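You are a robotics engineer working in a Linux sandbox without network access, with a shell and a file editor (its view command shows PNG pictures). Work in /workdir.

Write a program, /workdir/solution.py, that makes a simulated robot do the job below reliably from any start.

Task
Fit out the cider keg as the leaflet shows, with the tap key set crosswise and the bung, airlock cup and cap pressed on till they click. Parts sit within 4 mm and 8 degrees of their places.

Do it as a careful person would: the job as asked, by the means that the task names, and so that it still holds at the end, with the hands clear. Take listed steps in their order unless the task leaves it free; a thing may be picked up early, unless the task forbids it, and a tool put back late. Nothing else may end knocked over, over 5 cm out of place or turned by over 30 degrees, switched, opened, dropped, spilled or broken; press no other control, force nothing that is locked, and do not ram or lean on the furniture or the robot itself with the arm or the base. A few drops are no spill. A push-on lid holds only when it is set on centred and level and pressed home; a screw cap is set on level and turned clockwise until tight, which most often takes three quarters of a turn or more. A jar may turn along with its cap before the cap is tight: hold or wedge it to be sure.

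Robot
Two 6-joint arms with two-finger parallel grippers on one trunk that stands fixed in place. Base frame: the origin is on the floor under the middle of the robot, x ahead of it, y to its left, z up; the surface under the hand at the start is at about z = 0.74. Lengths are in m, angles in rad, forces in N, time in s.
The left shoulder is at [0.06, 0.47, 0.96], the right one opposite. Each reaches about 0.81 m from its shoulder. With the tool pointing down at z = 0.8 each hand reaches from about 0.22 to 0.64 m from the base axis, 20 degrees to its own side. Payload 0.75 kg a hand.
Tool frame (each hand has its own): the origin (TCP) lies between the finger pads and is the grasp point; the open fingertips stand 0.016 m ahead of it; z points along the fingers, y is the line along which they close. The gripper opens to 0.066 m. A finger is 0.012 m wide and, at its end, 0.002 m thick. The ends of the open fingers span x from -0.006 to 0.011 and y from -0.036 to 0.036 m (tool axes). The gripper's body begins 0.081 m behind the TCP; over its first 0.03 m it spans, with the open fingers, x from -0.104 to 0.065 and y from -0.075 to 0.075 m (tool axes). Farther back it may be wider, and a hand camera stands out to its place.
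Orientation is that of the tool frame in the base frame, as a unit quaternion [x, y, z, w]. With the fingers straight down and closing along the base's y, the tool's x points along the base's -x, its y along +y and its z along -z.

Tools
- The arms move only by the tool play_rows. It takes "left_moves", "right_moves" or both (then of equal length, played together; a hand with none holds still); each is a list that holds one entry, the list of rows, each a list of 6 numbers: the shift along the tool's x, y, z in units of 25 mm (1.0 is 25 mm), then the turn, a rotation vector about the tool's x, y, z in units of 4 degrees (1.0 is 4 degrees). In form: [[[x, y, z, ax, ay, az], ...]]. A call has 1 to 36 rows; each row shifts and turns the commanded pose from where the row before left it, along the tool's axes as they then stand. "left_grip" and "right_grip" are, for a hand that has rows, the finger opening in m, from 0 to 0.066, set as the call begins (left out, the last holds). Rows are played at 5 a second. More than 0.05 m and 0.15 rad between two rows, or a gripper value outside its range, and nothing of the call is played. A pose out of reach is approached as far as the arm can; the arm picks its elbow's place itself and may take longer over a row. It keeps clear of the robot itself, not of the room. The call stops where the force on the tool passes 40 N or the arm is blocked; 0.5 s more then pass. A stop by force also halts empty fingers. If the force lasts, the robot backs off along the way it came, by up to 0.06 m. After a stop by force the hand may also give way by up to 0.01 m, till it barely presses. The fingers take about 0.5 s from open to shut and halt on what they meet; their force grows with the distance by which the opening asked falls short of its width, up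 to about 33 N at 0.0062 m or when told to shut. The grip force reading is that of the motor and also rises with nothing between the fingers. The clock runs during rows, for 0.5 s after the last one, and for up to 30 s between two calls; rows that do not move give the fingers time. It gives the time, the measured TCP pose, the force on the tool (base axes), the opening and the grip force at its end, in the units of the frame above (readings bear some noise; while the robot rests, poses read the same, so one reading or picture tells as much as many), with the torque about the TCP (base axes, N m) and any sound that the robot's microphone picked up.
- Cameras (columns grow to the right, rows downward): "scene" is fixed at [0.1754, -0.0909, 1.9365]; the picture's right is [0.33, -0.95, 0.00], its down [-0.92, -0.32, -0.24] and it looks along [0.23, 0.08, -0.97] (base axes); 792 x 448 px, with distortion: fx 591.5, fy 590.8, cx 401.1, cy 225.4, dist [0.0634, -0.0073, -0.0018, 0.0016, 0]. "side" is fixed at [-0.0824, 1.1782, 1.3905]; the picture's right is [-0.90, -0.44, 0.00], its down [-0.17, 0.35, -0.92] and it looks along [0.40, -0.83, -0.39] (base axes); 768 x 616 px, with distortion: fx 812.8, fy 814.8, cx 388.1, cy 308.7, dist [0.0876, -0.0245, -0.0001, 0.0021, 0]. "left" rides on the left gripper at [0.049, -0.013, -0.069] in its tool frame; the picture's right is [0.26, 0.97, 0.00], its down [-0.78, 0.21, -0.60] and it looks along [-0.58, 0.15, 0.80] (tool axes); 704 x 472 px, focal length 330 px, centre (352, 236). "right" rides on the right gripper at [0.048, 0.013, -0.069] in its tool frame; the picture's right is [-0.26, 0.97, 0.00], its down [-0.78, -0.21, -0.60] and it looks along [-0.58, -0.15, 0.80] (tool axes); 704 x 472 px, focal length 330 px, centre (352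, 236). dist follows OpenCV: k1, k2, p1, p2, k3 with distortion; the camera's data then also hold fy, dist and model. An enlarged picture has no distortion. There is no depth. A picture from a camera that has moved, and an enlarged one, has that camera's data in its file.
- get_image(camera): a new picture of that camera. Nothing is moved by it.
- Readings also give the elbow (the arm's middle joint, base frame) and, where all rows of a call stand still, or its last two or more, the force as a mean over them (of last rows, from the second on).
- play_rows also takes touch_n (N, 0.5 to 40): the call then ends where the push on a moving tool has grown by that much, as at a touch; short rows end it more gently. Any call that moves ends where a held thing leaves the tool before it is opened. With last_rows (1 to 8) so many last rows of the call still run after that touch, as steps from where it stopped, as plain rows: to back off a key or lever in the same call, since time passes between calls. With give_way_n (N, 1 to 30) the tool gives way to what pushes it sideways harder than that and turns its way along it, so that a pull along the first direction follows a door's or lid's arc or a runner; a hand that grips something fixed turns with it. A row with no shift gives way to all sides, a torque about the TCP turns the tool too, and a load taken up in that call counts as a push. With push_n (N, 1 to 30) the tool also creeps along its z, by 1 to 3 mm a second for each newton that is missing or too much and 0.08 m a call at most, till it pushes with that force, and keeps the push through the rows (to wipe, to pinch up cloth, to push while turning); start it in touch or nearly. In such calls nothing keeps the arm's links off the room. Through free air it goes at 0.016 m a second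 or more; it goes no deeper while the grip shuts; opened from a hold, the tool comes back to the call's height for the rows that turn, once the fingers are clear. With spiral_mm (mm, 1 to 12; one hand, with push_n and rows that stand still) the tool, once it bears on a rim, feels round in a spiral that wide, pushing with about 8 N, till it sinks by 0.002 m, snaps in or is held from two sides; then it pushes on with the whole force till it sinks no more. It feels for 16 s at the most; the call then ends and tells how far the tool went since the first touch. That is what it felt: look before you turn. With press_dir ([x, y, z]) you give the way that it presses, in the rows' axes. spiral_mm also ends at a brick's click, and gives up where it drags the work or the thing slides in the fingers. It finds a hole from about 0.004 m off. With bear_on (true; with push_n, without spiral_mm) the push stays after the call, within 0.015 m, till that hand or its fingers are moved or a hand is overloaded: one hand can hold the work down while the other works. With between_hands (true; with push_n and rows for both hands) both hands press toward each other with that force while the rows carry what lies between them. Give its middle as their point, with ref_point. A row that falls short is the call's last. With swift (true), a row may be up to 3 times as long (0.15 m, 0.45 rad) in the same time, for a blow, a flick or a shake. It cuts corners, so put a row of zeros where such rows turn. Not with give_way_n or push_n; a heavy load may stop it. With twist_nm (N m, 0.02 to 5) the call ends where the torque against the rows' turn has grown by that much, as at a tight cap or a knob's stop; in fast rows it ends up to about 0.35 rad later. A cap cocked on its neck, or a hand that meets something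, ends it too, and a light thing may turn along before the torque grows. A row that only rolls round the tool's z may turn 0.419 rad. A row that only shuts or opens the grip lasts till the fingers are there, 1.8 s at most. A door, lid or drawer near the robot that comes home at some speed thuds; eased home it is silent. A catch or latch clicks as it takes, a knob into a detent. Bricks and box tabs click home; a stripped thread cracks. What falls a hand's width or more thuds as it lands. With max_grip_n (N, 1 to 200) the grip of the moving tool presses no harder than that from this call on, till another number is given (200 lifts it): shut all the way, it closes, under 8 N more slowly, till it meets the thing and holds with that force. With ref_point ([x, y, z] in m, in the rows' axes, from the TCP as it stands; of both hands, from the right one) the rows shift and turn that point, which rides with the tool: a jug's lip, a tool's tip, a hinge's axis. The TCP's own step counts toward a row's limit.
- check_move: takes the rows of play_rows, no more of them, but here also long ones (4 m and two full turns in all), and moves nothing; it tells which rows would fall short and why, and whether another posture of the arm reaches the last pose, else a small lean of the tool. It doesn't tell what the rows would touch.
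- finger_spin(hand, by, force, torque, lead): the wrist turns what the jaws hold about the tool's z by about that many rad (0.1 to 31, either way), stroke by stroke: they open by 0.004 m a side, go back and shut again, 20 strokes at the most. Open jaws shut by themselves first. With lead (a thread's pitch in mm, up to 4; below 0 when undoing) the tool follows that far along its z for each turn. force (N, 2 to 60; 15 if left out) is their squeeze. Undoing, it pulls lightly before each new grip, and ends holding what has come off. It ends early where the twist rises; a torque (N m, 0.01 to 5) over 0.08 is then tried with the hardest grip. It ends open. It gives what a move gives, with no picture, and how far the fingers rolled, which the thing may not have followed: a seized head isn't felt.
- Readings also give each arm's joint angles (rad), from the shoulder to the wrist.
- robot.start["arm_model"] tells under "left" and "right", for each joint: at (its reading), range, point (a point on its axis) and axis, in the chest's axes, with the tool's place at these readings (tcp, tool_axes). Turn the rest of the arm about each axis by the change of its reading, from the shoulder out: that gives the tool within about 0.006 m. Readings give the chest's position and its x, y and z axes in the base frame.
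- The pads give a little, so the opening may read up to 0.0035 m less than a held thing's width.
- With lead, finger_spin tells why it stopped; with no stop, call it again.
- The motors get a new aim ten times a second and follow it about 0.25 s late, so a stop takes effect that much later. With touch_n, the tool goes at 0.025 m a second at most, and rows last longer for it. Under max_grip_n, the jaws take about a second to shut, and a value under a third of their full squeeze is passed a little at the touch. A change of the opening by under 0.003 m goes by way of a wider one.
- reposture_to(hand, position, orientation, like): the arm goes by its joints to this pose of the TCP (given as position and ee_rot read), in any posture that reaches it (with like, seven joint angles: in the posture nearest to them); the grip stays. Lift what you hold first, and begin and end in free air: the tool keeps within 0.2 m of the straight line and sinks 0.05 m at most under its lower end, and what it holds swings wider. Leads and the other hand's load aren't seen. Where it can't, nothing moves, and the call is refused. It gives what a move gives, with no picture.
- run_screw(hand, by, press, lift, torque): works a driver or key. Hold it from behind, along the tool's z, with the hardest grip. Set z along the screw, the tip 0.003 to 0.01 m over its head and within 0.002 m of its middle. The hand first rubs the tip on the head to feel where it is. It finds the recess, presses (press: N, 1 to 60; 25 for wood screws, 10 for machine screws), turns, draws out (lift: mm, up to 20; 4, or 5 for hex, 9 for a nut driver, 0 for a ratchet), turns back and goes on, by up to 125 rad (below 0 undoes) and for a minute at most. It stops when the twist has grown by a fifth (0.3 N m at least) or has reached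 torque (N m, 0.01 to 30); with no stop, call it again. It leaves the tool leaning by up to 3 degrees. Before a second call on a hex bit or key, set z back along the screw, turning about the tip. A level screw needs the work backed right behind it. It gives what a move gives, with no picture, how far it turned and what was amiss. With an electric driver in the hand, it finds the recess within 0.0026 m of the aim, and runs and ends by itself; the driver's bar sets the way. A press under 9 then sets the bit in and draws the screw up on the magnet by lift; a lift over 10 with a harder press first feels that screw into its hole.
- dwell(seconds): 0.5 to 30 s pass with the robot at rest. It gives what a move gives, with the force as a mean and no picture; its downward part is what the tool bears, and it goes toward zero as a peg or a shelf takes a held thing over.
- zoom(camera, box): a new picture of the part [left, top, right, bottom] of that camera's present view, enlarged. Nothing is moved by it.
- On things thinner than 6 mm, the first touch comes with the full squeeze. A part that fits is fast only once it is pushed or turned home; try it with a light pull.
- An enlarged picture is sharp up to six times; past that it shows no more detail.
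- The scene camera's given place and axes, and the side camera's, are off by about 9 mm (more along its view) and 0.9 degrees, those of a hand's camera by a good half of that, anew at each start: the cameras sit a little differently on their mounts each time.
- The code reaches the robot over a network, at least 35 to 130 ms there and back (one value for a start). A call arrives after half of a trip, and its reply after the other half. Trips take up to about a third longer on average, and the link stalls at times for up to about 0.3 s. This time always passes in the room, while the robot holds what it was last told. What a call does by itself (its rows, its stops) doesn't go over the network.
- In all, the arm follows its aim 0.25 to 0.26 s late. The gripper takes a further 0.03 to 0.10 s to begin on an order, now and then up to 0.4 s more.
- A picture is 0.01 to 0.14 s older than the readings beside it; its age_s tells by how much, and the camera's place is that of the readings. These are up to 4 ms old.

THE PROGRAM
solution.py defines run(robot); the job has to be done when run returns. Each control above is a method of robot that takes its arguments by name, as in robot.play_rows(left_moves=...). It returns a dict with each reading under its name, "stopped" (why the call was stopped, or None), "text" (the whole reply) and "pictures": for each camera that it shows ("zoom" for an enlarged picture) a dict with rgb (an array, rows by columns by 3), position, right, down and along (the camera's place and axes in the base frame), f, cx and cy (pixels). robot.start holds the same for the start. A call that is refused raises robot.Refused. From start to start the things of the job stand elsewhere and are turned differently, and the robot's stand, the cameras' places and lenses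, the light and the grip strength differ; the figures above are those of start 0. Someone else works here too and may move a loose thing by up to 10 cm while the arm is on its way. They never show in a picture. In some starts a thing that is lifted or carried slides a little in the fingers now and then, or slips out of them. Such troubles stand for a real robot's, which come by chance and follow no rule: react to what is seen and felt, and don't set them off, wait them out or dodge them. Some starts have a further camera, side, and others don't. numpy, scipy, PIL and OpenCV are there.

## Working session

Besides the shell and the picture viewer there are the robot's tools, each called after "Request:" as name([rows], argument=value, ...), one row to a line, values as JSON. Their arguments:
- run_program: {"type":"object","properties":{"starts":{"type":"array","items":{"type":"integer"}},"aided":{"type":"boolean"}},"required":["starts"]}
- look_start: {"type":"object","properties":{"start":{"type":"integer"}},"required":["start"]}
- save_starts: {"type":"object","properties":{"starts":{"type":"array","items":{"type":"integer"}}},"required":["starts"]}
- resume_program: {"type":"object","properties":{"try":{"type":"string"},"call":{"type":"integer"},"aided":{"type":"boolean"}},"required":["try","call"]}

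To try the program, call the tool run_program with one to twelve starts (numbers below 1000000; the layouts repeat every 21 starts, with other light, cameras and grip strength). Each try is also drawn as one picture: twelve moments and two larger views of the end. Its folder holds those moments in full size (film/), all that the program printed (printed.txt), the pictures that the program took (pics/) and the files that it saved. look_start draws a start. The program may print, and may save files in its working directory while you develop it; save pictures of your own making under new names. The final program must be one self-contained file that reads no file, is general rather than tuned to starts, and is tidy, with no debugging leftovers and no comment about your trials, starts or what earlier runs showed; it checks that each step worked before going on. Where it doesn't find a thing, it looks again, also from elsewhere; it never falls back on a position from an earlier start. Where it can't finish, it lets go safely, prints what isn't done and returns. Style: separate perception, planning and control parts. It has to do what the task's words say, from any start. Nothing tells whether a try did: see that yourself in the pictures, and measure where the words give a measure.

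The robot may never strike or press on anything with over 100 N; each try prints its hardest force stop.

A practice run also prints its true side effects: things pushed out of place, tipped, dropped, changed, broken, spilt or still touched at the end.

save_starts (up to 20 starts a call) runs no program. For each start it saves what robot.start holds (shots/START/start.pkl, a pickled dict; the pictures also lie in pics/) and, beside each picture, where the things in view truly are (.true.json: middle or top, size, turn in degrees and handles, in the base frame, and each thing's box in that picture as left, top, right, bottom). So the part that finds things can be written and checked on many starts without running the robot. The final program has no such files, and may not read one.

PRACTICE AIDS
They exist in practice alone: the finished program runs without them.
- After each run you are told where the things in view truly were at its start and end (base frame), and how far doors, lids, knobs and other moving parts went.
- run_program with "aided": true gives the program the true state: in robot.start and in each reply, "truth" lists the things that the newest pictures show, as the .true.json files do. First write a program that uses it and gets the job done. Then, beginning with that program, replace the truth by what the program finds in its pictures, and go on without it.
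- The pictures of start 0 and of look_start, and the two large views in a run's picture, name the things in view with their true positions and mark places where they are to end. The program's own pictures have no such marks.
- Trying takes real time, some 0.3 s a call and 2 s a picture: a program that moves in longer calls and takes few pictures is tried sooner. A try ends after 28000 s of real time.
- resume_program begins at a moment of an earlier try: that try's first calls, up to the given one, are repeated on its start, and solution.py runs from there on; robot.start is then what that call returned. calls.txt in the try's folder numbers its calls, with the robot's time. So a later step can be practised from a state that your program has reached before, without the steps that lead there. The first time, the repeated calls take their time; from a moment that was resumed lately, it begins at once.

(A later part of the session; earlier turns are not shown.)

View /workdir/runs/028_start7/film.png

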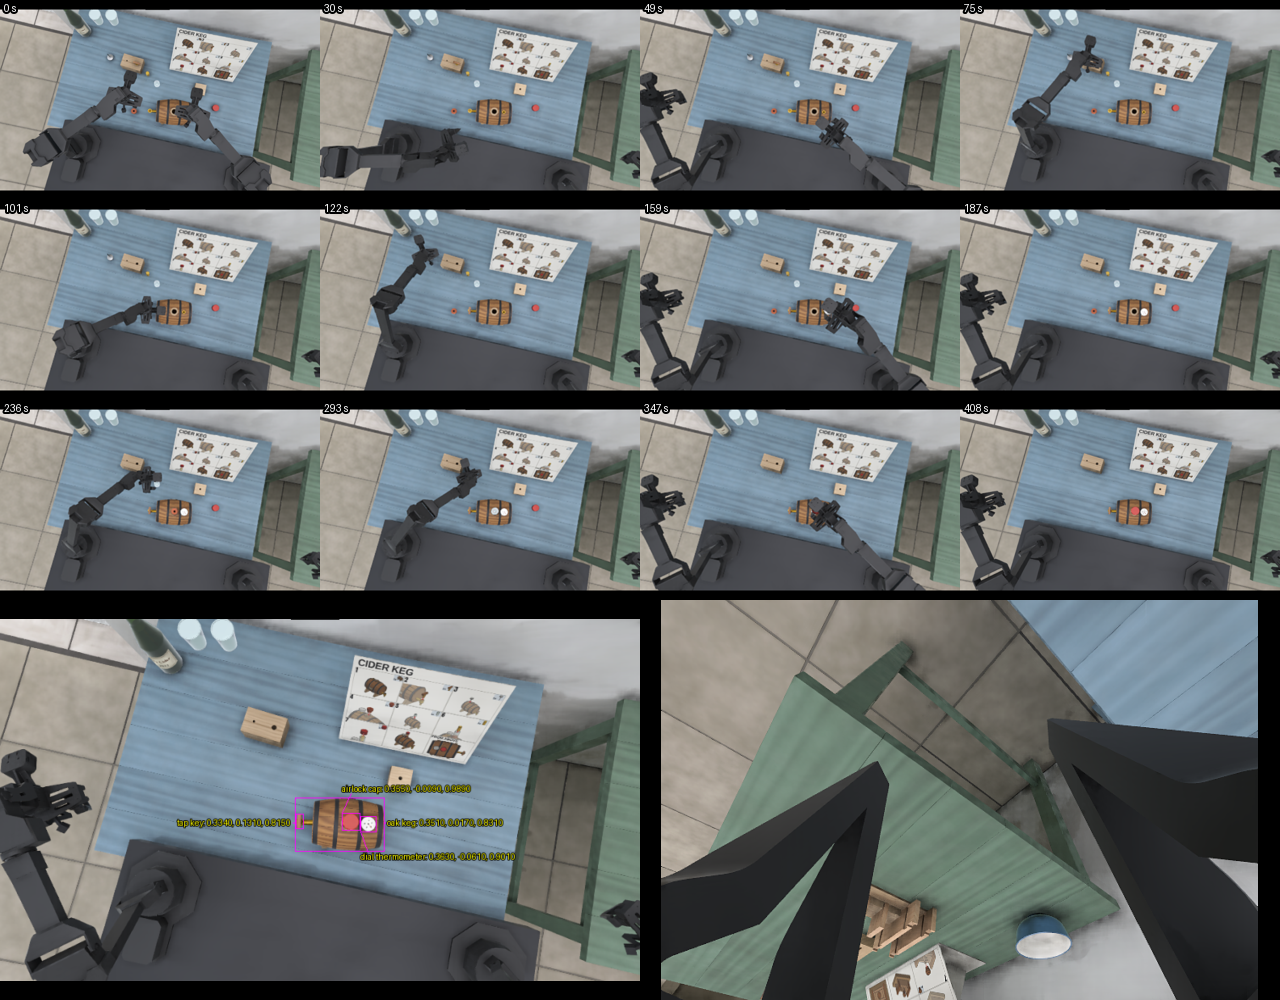

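```bash
cd /workdir; cp solution.py /tmp/solution_028.py; for s in 0 7 2; do echo "== $s"; awk '/TAP cap/{f=1} /PRESS bung/{f=0} f' runs/028_start$s/log.txt | grep -E "tap\[|TEXT" | tail -11 | cut -c5-130; done; echo; for s in 0 3 7 2; do awk '/TAP cup/{f=1} /FIT bell/{f=0} f' runs/028_start$s/log.txt | grep -B1 -A1 TEXT | cut -c5-130; done; grep -B8 "SETBACK" runs/028_start0/log.txt | cut -c1-140
```

```text
== 0
 #257 tap[0.7 0.1 2.9] F[-2.2 -1.7 2.0] lead[0.0 25.1 0.0 -2.0 0.0 0.0]
 #258 tap[0.9 -0.0 0.1] F[-2.9 -3.8 2.9] lead[0.0 24.8 0.4 -2.9 0.9 0.0]
 #259 tap[1.1 -0.9 0.8] F[2.2 2.4 6.0] lead[0.0 28.8 -0.6 -2.9 7.9 0.0]
 #260 tap[1.1 -0.8 0.8] F[-6.5 -9.1 2.0] lead[0.0 31.7 3.7 -2.5 6.6 0.0]
 #261 tap[1.1 -1.3 1.1] F[-8.2 -11.8 2.2] lead[0.0 30.5 18.8 -2.2 -2.9 0.0]
 #262 tap[1.3 -2.1 1.2] F[2.4 2.9 8.8] lead[0.0 35.0 18.7 -2.2 1.8 0.0]
 #263 tap[1.2 -2.4 0.9] F[0.3 1.2 9.9] lead[0.0 40.4 18.1 -0.8 8.7 0.0]
 #264 tap[1.7 -2.3 0.9] F[0.2 -1.0 11.0] lead[0.0 46.6 20.0 -3.3 13.0 2.0]
265 TEXT heard: snap
 #265 tap[1.4 -1.4 -0.4] F[-7.1 -9.2 9.9] lead[0.0 52.2 26.4 -2.6 7.0 2.0]
 #266 tap[0.6 0.8 16.4] F[-0.4 -0.6 -5.6] lead[0.0 -29.7 7.0 -3.0 -6.0 0.0]
== 7
 #263 tap[-0.4 -0.1 0.6] F[-4.8 -6.2 -0.5] lead[0.0 18.7 -4.0 0.0 -1.0 0.0]
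 #264 tap[-0.6 0.5 0.2] F[1.7 3.0 6.8] lead[0.0 21.6 -6.0 0.0 4.0 0.0]
 #265 tap[-0.7 1.1 0.4] F[1.6 2.2 7.4] lead[0.0 24.5 -5.8 0.1 7.2 0.0]
266 TEXT heard: pop
 #266 tap[-0.8 0.4 0.2] F[-5.5 -8.7 1.6] lead[0.0 27.5 -4.8 -0.6 5.4 0.0]
 #267 tap[-0.9 0.8 0.4] F[0.3 0.9 7.9] lead[0.0 31.1 -3.7 -0.2 8.7 0.0]
 #268 tap[-0.9 1.0 0.5] F[-6.5 -9.4 3.8] lead[0.0 32.4 3.7 0.3 4.3 0.0]
 #269 tap[-0.9 1.0 0.5] F[-0.4 0.2 11.0] lead[0.0 37.6 4.4 0.6 5.1 0.0]
270 TEXT heard: snap
 #270 tap[-0.8 0.4 -0.8] F[-5.8 -9.5 7.8] lead[0.0 41.2 6.2 1.2 4.2 0.0]
 #271 tap[0.1 -1.9 16.8] F[1.6 1.3 -3.1] lead[0.0 -21.9 -4.0 0.0 -3.0 0.0]
== 2
 #270 tap[-0.6 0.3 0.5] F[-7.8 -6.5 -1.2] lead[0.0 16.8 2.0 2.0 -4.0 0.0]
 #271 tap[-0.6 0.3 0.5] F[-3.8 -2.8 2.6] lead[0.0 19.5 2.0 2.0 -4.0 0.0]
 #272 tap[-0.3 -0.7 0.3] F[1.4 1.4 7.1] lead[0.0 21.3 2.0 2.0 1.0 0.0]
 #273 tap[-0.3 -0.7 0.3] F[-4.8 -4.5 3.4] lead[0.0 24.0 2.4 2.0 1.4 -0.0]
 #274 tap[-0.3 -0.6 -0.2] F[-8.4 -6.2 1.7] lead[0.0 25.0 5.4 1.9 -0.4 -0.0]
 #275 tap[-0.3 -0.6 -0.2] F[-3.7 -2.2 8.3] lead[0.0 28.6 5.9 1.8 0.2 -0.0]
276 TEXT heard: pop
 #276 tap[-0.1 -1.2 -0.0] F[-3.9 -2.9 10.3] lead[0.0 32.4 7.2 1.7 4.7 -0.0]
277 TEXT heard: snap
 #277 tap[-0.3 -0.7 -1.3] F[-7.2 -5.3 8.8] lead[0.0 35.1 8.8 1.6 3.5 -0.0]
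 #278 tap[-0.7 0.5 14.0] F[4.5 3.0 -0.7] lead[0.0 -26.2 6.0 2.0 -4.0 0.0]

 #179 tap[0.6 -0.1 0.5] F[-3.2 -5.8 2.2] lead[0.0 27.0 -2.5 0.5 1.0 0.0]
180 TEXT heard: snap
 #180 tap[0.4 0.2 0.7] F[-7.3 -11.7 0.1] lead[0.0 30.0 0.1 1.1 2.3 0.0]
 #196 tap[-0.1 1.5 0.4] F[3.3 4.2 5.0] lead[0.0 19.0 0.0 -1.0 4.0 0.0]
197 TEXT heard: snap
 #197 tap[-0.2 1.2 -1.0] F[4.4 6.5 6.4] lead[0.0 22.0 -4.0 -1.0 6.0 0.0]
 #187 tap[-0.4 -0.9 0.6] F[-4.6 6.1 2.1] lead[0.0 26.2 -3.4 -0.2 6.6 -0.0]
188 TEXT heard: snap
 #188 tap[-0.5 -0.6 -0.0] F[-0.3 1.7 4.7] lead[0.0 28.5 -2.4 -0.6 5.7 -0.0]
 #199 tap[0.2 -0.1 -0.2] F[-5.4 -4.6 -0.4] lead[0.0 21.1 -2.0 4.0 0.0 -1.0]
200 TEXT heard: snap
 #200 tap[0.4 0.3 -1.2] F[-7.0 -6.0 1.3] lead[0.0 21.9 -2.0 4.0 2.0 -1.0]
#193 t=297 INSERT bell o44 c0.6
   #194 move r 483mm short[3.4 -1.1 -1.8][0.1 0.2 -0.4] F[-2.3 -3.9 1.3]
   #195 see r/keg 0.00 n0 d[0.0 0.0 0.0][0.0 0.0 0.0] sd[1.1 1.1 0.9]
   #195 see r/cup 0.00 n0 d[0.0 0.0 0.0][0.0 0.0 0.0] sd[1.0 1.0 1.1]
   #195 see r/bell 0.91 n79 d[-0.0 -0.0 -0.2][-0.2 0.2 0.0] sd[2.3 2.0 2.0]
   #196 see s/keg 0.36 n10 d[-0.1 -0.0 0.0][0.0 -0.0 0.0] sd[0.7 0.7 0.7]
   #196 see s/cup 0.00 n0 d[0.0 0.0 0.0][0.0 0.0 0.0] sd[0.8 0.8 1.1]
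   #196 see s/bell 0.00 n0 d[0.0 0.0 0.0][0.0 0.0 0.0] sd[0.8 0.8 1.1]
#196 SETBACK the keg is not where it was
```

```bash
cd /workdir && ls && wc -l src/*.py dev/*.py && cat dev/build.sh
```

```text
__pycache__
dev
pics
runs
shots
solution.py
src
start0
   229 src/a_math.py
   174 src/b_shapes.py
   237 src/c_vision.py
   100 src/d_belief.py
   288 src/e_sight.py
   357 src/f_plan.py
   156 src/g_control.py
   300 src/h_job.py
    41 dev/ba.py
    83 dev/base.py
    64 dev/dbg.py
    17 dev/e1.py
    30 dev/e2.py
    34 dev/e3.py
    22 dev/e4.py
    15 dev/e5.py
     8 dev/ed.py
    35 dev/fake.py
    13 dev/kegmodel.py
    19 dev/rect.py
    17 dev/sheet.py
    41 dev/sim.py
   107 dev/trace.py
    21 dev/x1.py
    16 dev/x2.py
    17 dev/x3.py
  2441 total
#!/bin/bash
# build.sh [final]
cd /workdir
if [ "$1" = final ]; then cat src/*.py > solution.py; else cat src/*.py dev/trace.py $@ > solution.py; fi
python -m py_compile solution.py && wc -l solution.py
```

```bash
cd /workdir && cat src/h_job.py
```

```text
# ======================================================================================
# The job
# ======================================================================================

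SURVEY = ["keg", "leaflet", "tall block", "low block", "key", "bung", "cap", "bell", "thermometer", "cup"]
ATTEMPTS = 6
PRESSES, HARDEST_TAP = (6, 10, 14, 18, 22, 26), 20

# How far a thing may be from where it is believed: after the fingers shut on it, after it
# was carried or pressed, after it was let go in its seat, and after it stood unwatched.
GRASPED = spread((1.0 * MM, 0.3 * MM, 1.0 * MM), (1.5 * DEG, 2.5 * DEG, 1.5 * DEG))
CARRIED = spread((2.0 * MM, 0.2 * MM, 2.0 * MM), (0.7 * DEG, 3 * DEG, 0.7 * DEG))
SEATED = spread((0.4 * MM, 0.4 * MM, 3 * MM), (1 * DEG, 1 * DEG, 3 * DEG))
LATCHED = spread((0.3 * MM, 0.3 * MM, 0.7 * MM), (0.5 * DEG, 0.5 * DEG, 3 * DEG))
UNWATCHED = spread((0.5 * MM, 0.5 * MM, 0), (0, 0, 0.1 * DEG))


class Job:
    def __init__(self, robot):
        self.belief = Belief({side: Kinematics(side, robot.start) for side in SIDES})
        self.control = Control(robot, self.belief)
        self.sight = Sight(robot, self.belief)
        self.planner = Planner(self.belief)
        self.held, self.fitted, self.clicked = None, set(), set()

    # ----- getting about -----

    def travel(self, side, goal, wanted=35 * MM):
        path = None if goal is None else self.planner.path(side, goal, self.belief.opening[side], wanted)
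        if path is None:
            raise Setback(f"there is no free way for the {side} arm")
        self.control.follow(side, path, FAST)

    def park(self, side):
        tool = pose((0.25, 0.62 * SIDES[side], 1.08), leaning(0.6 * SIDES[side], 0))
        if np.linalg.norm(self.belief[side][:3, 3] - tool[:3, 3]) > 0.05:
            self.travel(side, self.belief.arms[side].joints(tool))

    def approach(self, side, tool_at, look, last):
        """Brings the tool in along tool_at(distance), looking again at each stage."""
        distances = np.array([15, 35, 55, 80, 110]) * MM
        self.travel(side, self.planner.farthest_clear(side, [tool_at(distance) for distance in distances]))
        for distance in (55 * MM, 20 * MM):
            if np.linalg.norm(self.belief[side][:3, 3] - tool_at(0)[:3, 3]) > distance + 10 * MM:
                look()
                self.control.line(side, tool_at(distance))
        look()
        self.control.settle(side, tool_at(last), 1.0 * MM)

    # ----- finding things -----

    def survey(self):
        for side in SIDES:
            self.park(side)
        view = self.sight.view("scene")
        for name in SURVEY:
            if name in self.fitted or name in self.belief and self.belief.parent[name] in SIDES:
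                continue
            if name in self.belief and self.sight.check("scene", name):
                continue
            self.belief.drop(name)
            if not (name == "key" and "tall block" in self.belief and self.sight.search_block("scene")):
                self.sight.search(view, name)

    def calibrate(self, side):
        """Learns the arm's errors from views of its own fingers and of the keg."""
        self.sight.measure_fingers(self.sight.view(side))
        postures = self.planner.viewpoints(side, apply(self.belief["keg"], (0, 0, 0.12)), (0.24, 0.4))
        for count in range(5):
            self.travel(side, self.planner.least_known(side, postures, "keg") if count else postures[0], 50 * MM)
            if not self.sight.measure(self.sight.view(side), "keg"):
                raise Setback("the keg is not where it was")
        self.park(side)

    # ----- taking a part -----

    def close_on(self, name, choice, look):
        side = choice.side
        self.control.grip(side, choice.opening)
        self.approach(side, lambda back: backed(self.belief[name] @ choice.frame, back), look, 0)
        if abs(self.control.grip(side, 0) - choice.grip.width + 1.5 * MM) > 4.5 * MM:
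            raise Setback(f"the fingers missed the {name}")

    def grasp(self, name, choice):
        side, belief = choice.side, self.belief

        def look():
            if not self.sight.check(side, name):
                raise Setback(f"the {name} is not where it was")

        self.close_on(name, choice, look)
        held = inverse(belief[side]) @ belief[name]
        belief.put(name, shifted(held, [0, -(held @ choice.frame)[1, 3], 0]), np.zeros((6, 6)), side)
        belief.loosen(name, GRASPED, PAD)
        self.held = choice

    def pick(self, name):
        if name not in self.belief:
            raise Setback(f"the {name} is not to be seen")
        choice = self.planner.picking(name)
        if choice.grip is None:
            raise Setback(f"no hand can take the {name}")
        side = choice.side
        self.park(other(side))
        rise = LIFT + (SEATS[name].depth if self.belief.parent[name] else 0)
        self.grasp(name, choice)
        self.control.line(side, shifted(self.belief[side], rise * UP))
        self.sight.track(side, name)

    def pass_over(self, name):
        giver, width = self.held.side, self.held.grip.width
        offer, choice = self.planner.meeting(name, giver, width)
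        if choice is None:
            raise Setback(f"the {name} can't be handed over")
        self.travel(giver, self.belief.arms[giver].joints(offer))
        self.control.relax(giver)
        self.belief.loosen(name, CARRIED, PAD)
        self.grasp(name, choice)
        self.control.grip(giver, min(width + 2 * ROOMS[1], WIDEST))
        self.control.line(giver, backed(self.belief[giver], STAND_OFF))
        self.sight.track(choice.side, name)

    # ----- fitting a part -----

    def look(self, side, name):
        """Measures the keg, the part's seat and the part."""
        unseen = self.sight.confirm(side, list(dict.fromkeys(("keg", SEATS[name].base, name))), 0.8 * MM)
        if "keg" in unseen:
            raise Setback("the keg is not where it was")
        if name in unseen and name not in self.clicked and not self.sight.track(side, name):
            raise Setback(f"the {name} is not where it was")

    def offset(self, name):
        """A part's pose in the frame of its seat."""
        return inverse(self.belief[SEATS[name].base] @ SEATS[name].frame) @ self.belief[name]

    def seated(self, name):
        """Whether a part is in its seat, with at most the pressing left to do."""
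        if name not in self.belief or self.belief.parent[name] != SEATS[name].base:
            return False
        offset = self.offset(name)
        highest = SEATS[name].depth + 2 * MM if SEATS[name].clicks else 3 * MM
        turned = name == "key" and abs(np.sin(heading_of(offset))) > np.sin(5 * DEG)
        return (np.hypot(*offset[:2, 3]) < 3 * MM and offset[2, 3] < highest and not turned
                and angle_between(offset[:3, 2], UP) < 6 * DEG)

    def insert(self, name, choice):
        side, seat, belief, control = choice.side, SEATS[name], self.belief, self.control
        spin, entry = choice.frame @ belief.value[name], min(8 * MM, seat.depth - seat.fall)

        def tool_at(above):
            return shifted(belief[seat.base] @ seat.frame @ spin @ inverse(belief.value[name]),
                           (seat.depth + above) * UP)

        def look():
            belief.loosen(name, CARRIED, PAD)
            self.look(side, name)

        self.park(other(side))
        belief.loosen("keg", UNWATCHED)
        self.approach(side, tool_at, look, 4 * MM)
        snaps = control.snaps
        control.line(side, tool_at(-entry), GENTLE, free=False)
        if seat.depth - seat.fall > entry:
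            look()
            if self.offset(name)[2, 3] > seat.depth - 2 * MM:
                raise Setback(f"the {name} doesn't go in")
        with contextlib.suppress(Setback):
            if seat.depth - seat.fall > entry and control.snaps == snaps:
                control.line(side, tool_at(seat.fall - seat.depth), GENTLE, free=False)
            if not seat.fall and control.snaps == snaps:
                control.push(side, belief[name][:3, 3], PRESSES if seat.clicks else PRESSES[:1])
        self.held, opening = None, self.planner.parting(side, name, self.held.grip)
        belief.put(name, seat.frame @ pose(rotation=rot_about(2, heading_of(self.offset(name)))), SEATED, seat.base)
        self.let_go(side, name, opening, snaps, ease=not seat.fall)
        self.look(side, name)

    def let_go(self, side, name, opening, snaps, ease=True):
        if ease:
            self.control.relax(side)
        self.control.grip(side, opening)
        self.note_click(name, snaps)
        self.control.line(side, backed(self.belief[side], STAND_OFF))

    def note_click(self, name, snaps):
        seat = SEATS[name]
        if seat.clicks and self.control.snaps > snaps and name not in self.clicked:
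            self.clicked.add(name)
            self.belief.put(name, seat.frame @ pose(rotation=rot_about(2, heading_of(self.offset(name)))),
                            LATCHED, seat.base)

    def tap(self, name):
        """Presses a part home with the fingertips."""
        choice, belief = self.planner.tapping(name), self.belief
        side, snaps = choice.side, self.control.snaps
        if side is None:
            raise Setback(f"no hand can press the {name}")
        self.park(other(side))
        self.control.grip(side, 0)
        self.approach(side, lambda above: shifted(belief[name] @ choice.frame, above * UP),
                      lambda: self.look(side, name), 0)
        self.control.tap(side, HARDEST_TAP, HOVER + max(self.offset(name)[2, 3], 0) + 5 * MM)
        self.note_click(name, snaps)
        self.control.line(side, shifted(belief[side], 30 * MM * UP))

    def press(self, name):
        """Grips a part that is in its seat and presses it home."""
        choice = self.planner.holding(name)
        side, snaps = choice.side, self.control.snaps
        if side is None:
            raise Setback(f"no hand can press the {name}")
        self.park(other(side))
        self.close_on(name, choice, lambda: self.look(side, name))
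        with contextlib.suppress(Setback):
            if self.control.snaps == snaps:
                self.control.push(side, self.belief[name][:3, 3], PRESSES[:3] if name in self.clicked else PRESSES)
        self.let_go(side, name, choice.opening, snaps)

    def any_loose(self):
        return self.control.snaps - self.control.pops < len(self.clicked)

    def secure(self):
        """Presses home again what was heard to come loose; it is most often the lowest catch."""
        for name in ("bung", "cup", "bung", "cap", "bung"):
            if name in self.clicked and self.any_loose():
                (self.press if SEATS[name].hold else self.tap)(name)
        if self.any_loose():
            raise Setback("a part has come loose")

    def fit(self, name):
        seat = SEATS[name]
        if not self.seated(name):
            if self.held is None:
                self.secure()
                self.pick(name)
            self.insert(name, self.ready_grip(name))
            if not self.seated(name):
                raise Setback(f"the {name} doesn't sit right")
        if seat.clicks and name not in self.clicked:
            self.secure()
            (self.tap if seat.fall else self.press)(name)
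            if name not in self.clicked:
                raise Setback(f"the {name} doesn't click")
        self.secure()

    def ready_grip(self, name):
        """Passes the part between the hands till one of them can fit it."""
        for _ in range(4):
            side, grip = self.held.side, self.held.grip
            choice = self.planner.fitting(side, name, inverse(self.belief.value[name]), grip.width)
            if grip.fits and np.isfinite(choice.cost):
                return choice
            self.pass_over(name)
        raise Setback(f"no hand can fit the {name}")

    # ----- the whole job -----

    def recover(self):
        """Gets both hands clear after a setback and looks the table over again."""
        belief, control = self.belief, self.control
        if self.held and belief.opening[self.held.side] < self.held.grip.width - 4.5 * MM:
            belief.drop(self.planner.load(self.held.side))
            self.held = None
        for side in sorted(SIDES, key=lambda side: self.planner.load(side) is not None):
            if self.planner.load(side) is None:
                control.grip(side, min(belief.opening[side] + 2 * ROOMS[1], WIDEST))
            for _ in range(3):
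                if self.planner.elbow_room(side) < 25 * MM:
                    control.line(side, shifted(belief[side], 30 * MM * UP) if self.planner.load(side)
                                 else backed(belief[side], 30 * MM), free=False)
        self.survey()

    def attempt(self, step, *arguments):
        for count in range(ATTEMPTS):
            try:
                if count:
                    self.recover()
                return step(*arguments)
            except Setback as setback:
                self.note(setback)
        raise Setback("it failed")

    def note(self, setback):
        pass

    def work(self):
        self.survey()
        for side in SIDES:
            self.attempt(self.calibrate, side)
        for name in PARTS:
            self.attempt(self.fit, name)
            self.fitted.add(name)
        for side in SIDES:
            self.park(side)


def run(robot):
    Job(robot).work()
```

```bash
cd /workdir && cat src/g_control.py
```

```text
# ======================================================================================
# Control: moving soft arms that have friction in their joints
# ======================================================================================

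# Each joint's friction and the droop under the arm's weight (rad): a fixed part, and parts
# for each metre that the hand lies out from the shoulder and from the elbow.
SLACK = np.array([[3, 5, 6, 3.3, 3.5, 3], [0, 32, 0, 0, 0, 0], [0, 0, 6, 0, 0, 0]]) * 1e-3
DROOP = np.array([[0, -2.4, 1, 0, 0, 0], [0, 57, 0, 0, 0, 0], [0, 0, 14, 0, 0, 0]]) * 1e-3
STIFFNESS = np.array([75, 190, 400, 18, 65, 18])
FAST, SLOW, GENTLE = 32 * MM, 10 * MM, 4 * MM
MOST_ROWS, HARDEST_PUSH = 36, 33
SHOULDER = np.arange(6) == 1


class Setback(Exception):
    """A step did not work out."""


def rows_through(tools):
    """The rows that lead the tool through the poses; long steps are split."""
    rows = []
    for start, end in zip(tools, tools[1:]):
        step = step_between(np.eye(4), inverse(start) @ end)
        count = 1 + int(max(np.linalg.norm(step[:3]) / 0.048, np.linalg.norm(step[3:]) / 0.145))
        for done in range(count):
            shift = rot(-step[3:] * done / count) @ step[:3]
            rows.append((np.r_[shift / (25 * MM), step[3:] / (4 * DEG)] / count).tolist())
    return rows


def levers(arm, joints):
    elbow, wrist, tool, _ = arm.chain(joints)
    hand = wrist + 0.06 * tool[..., :3, 2]
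    lengths = [np.linalg.norm((hand - pivot)[..., :2], axis=-1) for pivot in (arm.shoulder, elbow)]
    return np.stack([np.ones_like(lengths[0]), *lengths], -1)


def paced(arm, path, pace):
    """Postures along a path, one for each row, that start and end softly."""
    tools = arm.tool(path)
    shifts = np.linalg.norm(np.diff(tools[:, :3, 3], axis=0), axis=1)
    turns = np.maximum(Rotation.from_matrix(inverse(tools[:-1])[:, :3, :3] @ tools[1:, :3, :3]).magnitude(),
                       np.abs(np.diff(path, axis=0)).max(1))
    gone = np.r_[0, np.cumsum(np.maximum(shifts, 0.27 * turns) + 1e-9)]
    count = int(gone[-1] / pace) + 3
    speeds = np.minimum(np.minimum(np.arange(1, count + 1) / 2, np.arange(count, 0, -1) / 3), 1)
    marks = np.cumsum(speeds) / speeds.sum() * gone[-1]
    return np.stack([np.interp(marks, gone, column) for column in path.T], -1)


class Control:
    """Drives the arms and keeps the belief's readings up to date.

    A joint moves only once its aim leads it by its SLACK. The robot doesn't tell its aim, so
    that is reckoned from the rows and corrected by where the joints come to rest.
    snaps and pops count the catches that were heard to take and to come loose.
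    """

    def __init__(self, robot, belief):
        self.robot, self.belief = robot, belief
        self.snaps = self.pops = 0
        self.read(robot.start)
        self.aim = dict(belief.joints)

    def read(self, reply):
        self.reply = reply
        for side in SIDES:
            self.belief.joints[side] = np.array(reply[side + "_joint angles"])[MOVING_JOINTS]
            self.belief.opening[side] = reply[side + "_finger_gap"]
        heard = str(reply.get("heard"))
        self.snaps += heard.count("snap") + heard.count("click")
        self.pops += heard.count("pop")

    def play(self, side, aims, **options):
        """Leads the arm's aim through the joint angles."""
        arm, joints = self.belief.arms[side], np.vstack([self.aim[side], aims])
        rows = rows_through(arm.tool(joints - levers(arm, joints) @ DROOP))
        for first in range(0, len(rows), MOST_ROWS):
            self.read(self.robot.play_rows(**{side + "_moves": [rows[first:first + MOST_ROWS]]}, **options))
            if self.reply["stopped"]:
                self.aim[side] = self.belief.joints[side] + levers(arm, self.belief.joints[side]) @ DROOP
                raise Setback(f"the {side} arm was stopped: {self.reply['stopped']}")
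        self.aim[side] = aims[-1]

    def follow(self, side, path, pace, free=True):
        """Moves along a path of true joint angles; free is False where the hand may touch something."""
        arm = self.belief.arms[side]
        last = expected = self.belief.joints[side]
        lead, aims, postures = self.aim[side] - last, [], paced(arm, path, pace) - self.belief.value[side]
        for joints, slack in zip(postures, levers(arm, postures) @ SLACK):
            lead = np.clip(lead + 8 * (joints - last), -slack, slack)
            aims.append(joints + lead)
            last, expected = joints, np.clip(expected, aims[-1] - slack, aims[-1] + slack)
        self.play(side, aims)
        size, surprise = min(np.abs(path[-1] - path[0]).max(), 1), self.belief.joints[side] - expected
        if free:
            self.aim[side] = self.aim[side] + surprise - np.clip((0.55 - 0.4 * size) * surprise, -0.003, 0.003)
        self.belief.loosen(side, np.eye(6) * (0.0006 * size) ** 2)

    def line(self, side, goal, pace=SLOW, free=True):
        """Moves the tool straight to a pose. Returns the step by which it fell short."""
        arm, start = self.belief.arms[side], self.belief[side]
        path = arm.joints(np.array([nudged(start, share * step_between(start, goal)) for share in np.linspace(0, 1, 13)]))
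        if not arm.ease(path[1:]).min() > -0.05 or np.abs(np.diff(path, axis=0)).max() > 0.4:
            raise Setback(f"the {side} arm doesn't reach")
        self.follow(side, path, pace, free)
        return step_between(self.belief[side], goal)

    def settle(self, side, goal, within, pace=SLOW):
        """Moves the tool to a pose through free air, till it is there to within a distance."""
        for _ in range(4):
            short = self.line(side, goal, pace)
            if np.linalg.norm(short[:3] * [1, 1, 0.5]) < within and np.linalg.norm(short[3:]) < 12 * within:
                return
        if np.linalg.norm(short[:3]) > 2 * within + 3 * MM:
            raise Setback(f"the {side} hand is held up")

    def yield_per_newton(self, side, point):
        """How far each joint's aim must lead for a point of the hand to bear down with one newton."""
        jacobian = self.belief.arms[side].jacobian(self.belief.joints[side] + self.belief.value[side])
        return jacobian.T @ np.r_[-UP, np.cross(point - self.belief[side][:3, 3], -UP)] / STIFFNESS

    def push(self, side, point, forces):
        """Bears down at a point with each force in turn till a catch takes, then eases off."""
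        snaps = self.snaps
        for force in forces:
            joints, give = self.belief.joints[side], force * self.yield_per_newton(side, point)
            slack = levers(self.belief.arms[side], joints) @ SLACK
            goal = joints + give + np.clip(3 * give, -slack, slack)
            self.play(side, np.linspace(self.aim[side], goal, 4)[[1, 2, 3, 3]])
            if self.snaps > snaps or np.linalg.norm(self.reply[side + "_contact_force"]) > HARDEST_PUSH:
                break

    def tap(self, side, most, deepest):
        """Lowers the fingertips, pressing ever harder till a catch takes, and lifts them again.

        Only the shoulder moves, so that they push straight down and nothing is pried.
        """
        start, tip, snaps = self.belief.joints[side], apply(self.belief[side], FINGERTIP), self.snaps
        give, slack = self.yield_per_newton(side, tip), levers(self.belief.arms[side], start) @ SLACK[:, 1]
        shoulder, force = max(self.aim[side][1], start[1] + 0.6 * slack), 0
        while self.snaps == snaps and force < most and tip[2] - apply(self.belief[side], FINGERTIP)[2] < deepest:
            shoulder += (1 + 0.2 * force) * give[1]
            force = max((shoulder - self.belief.joints[side][1] - slack) / give[1] - 1, 0)
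            self.play(side, [np.where(SHOULDER, shoulder, start + force * give)])
        self.play(side, [start - SHOULDER * (slack + 0.02)])

    def relax(self, side):
        self.play(side, np.linspace(self.aim[side], self.belief.joints[side], 3)[1:])

    def grip(self, side, opening):
        """Opens or shuts the fingers. Returns the gap that is left."""
        self.play(side, [self.aim[side]], **{side + "_grip": float(opening)})
        return self.belief.opening[side]
```

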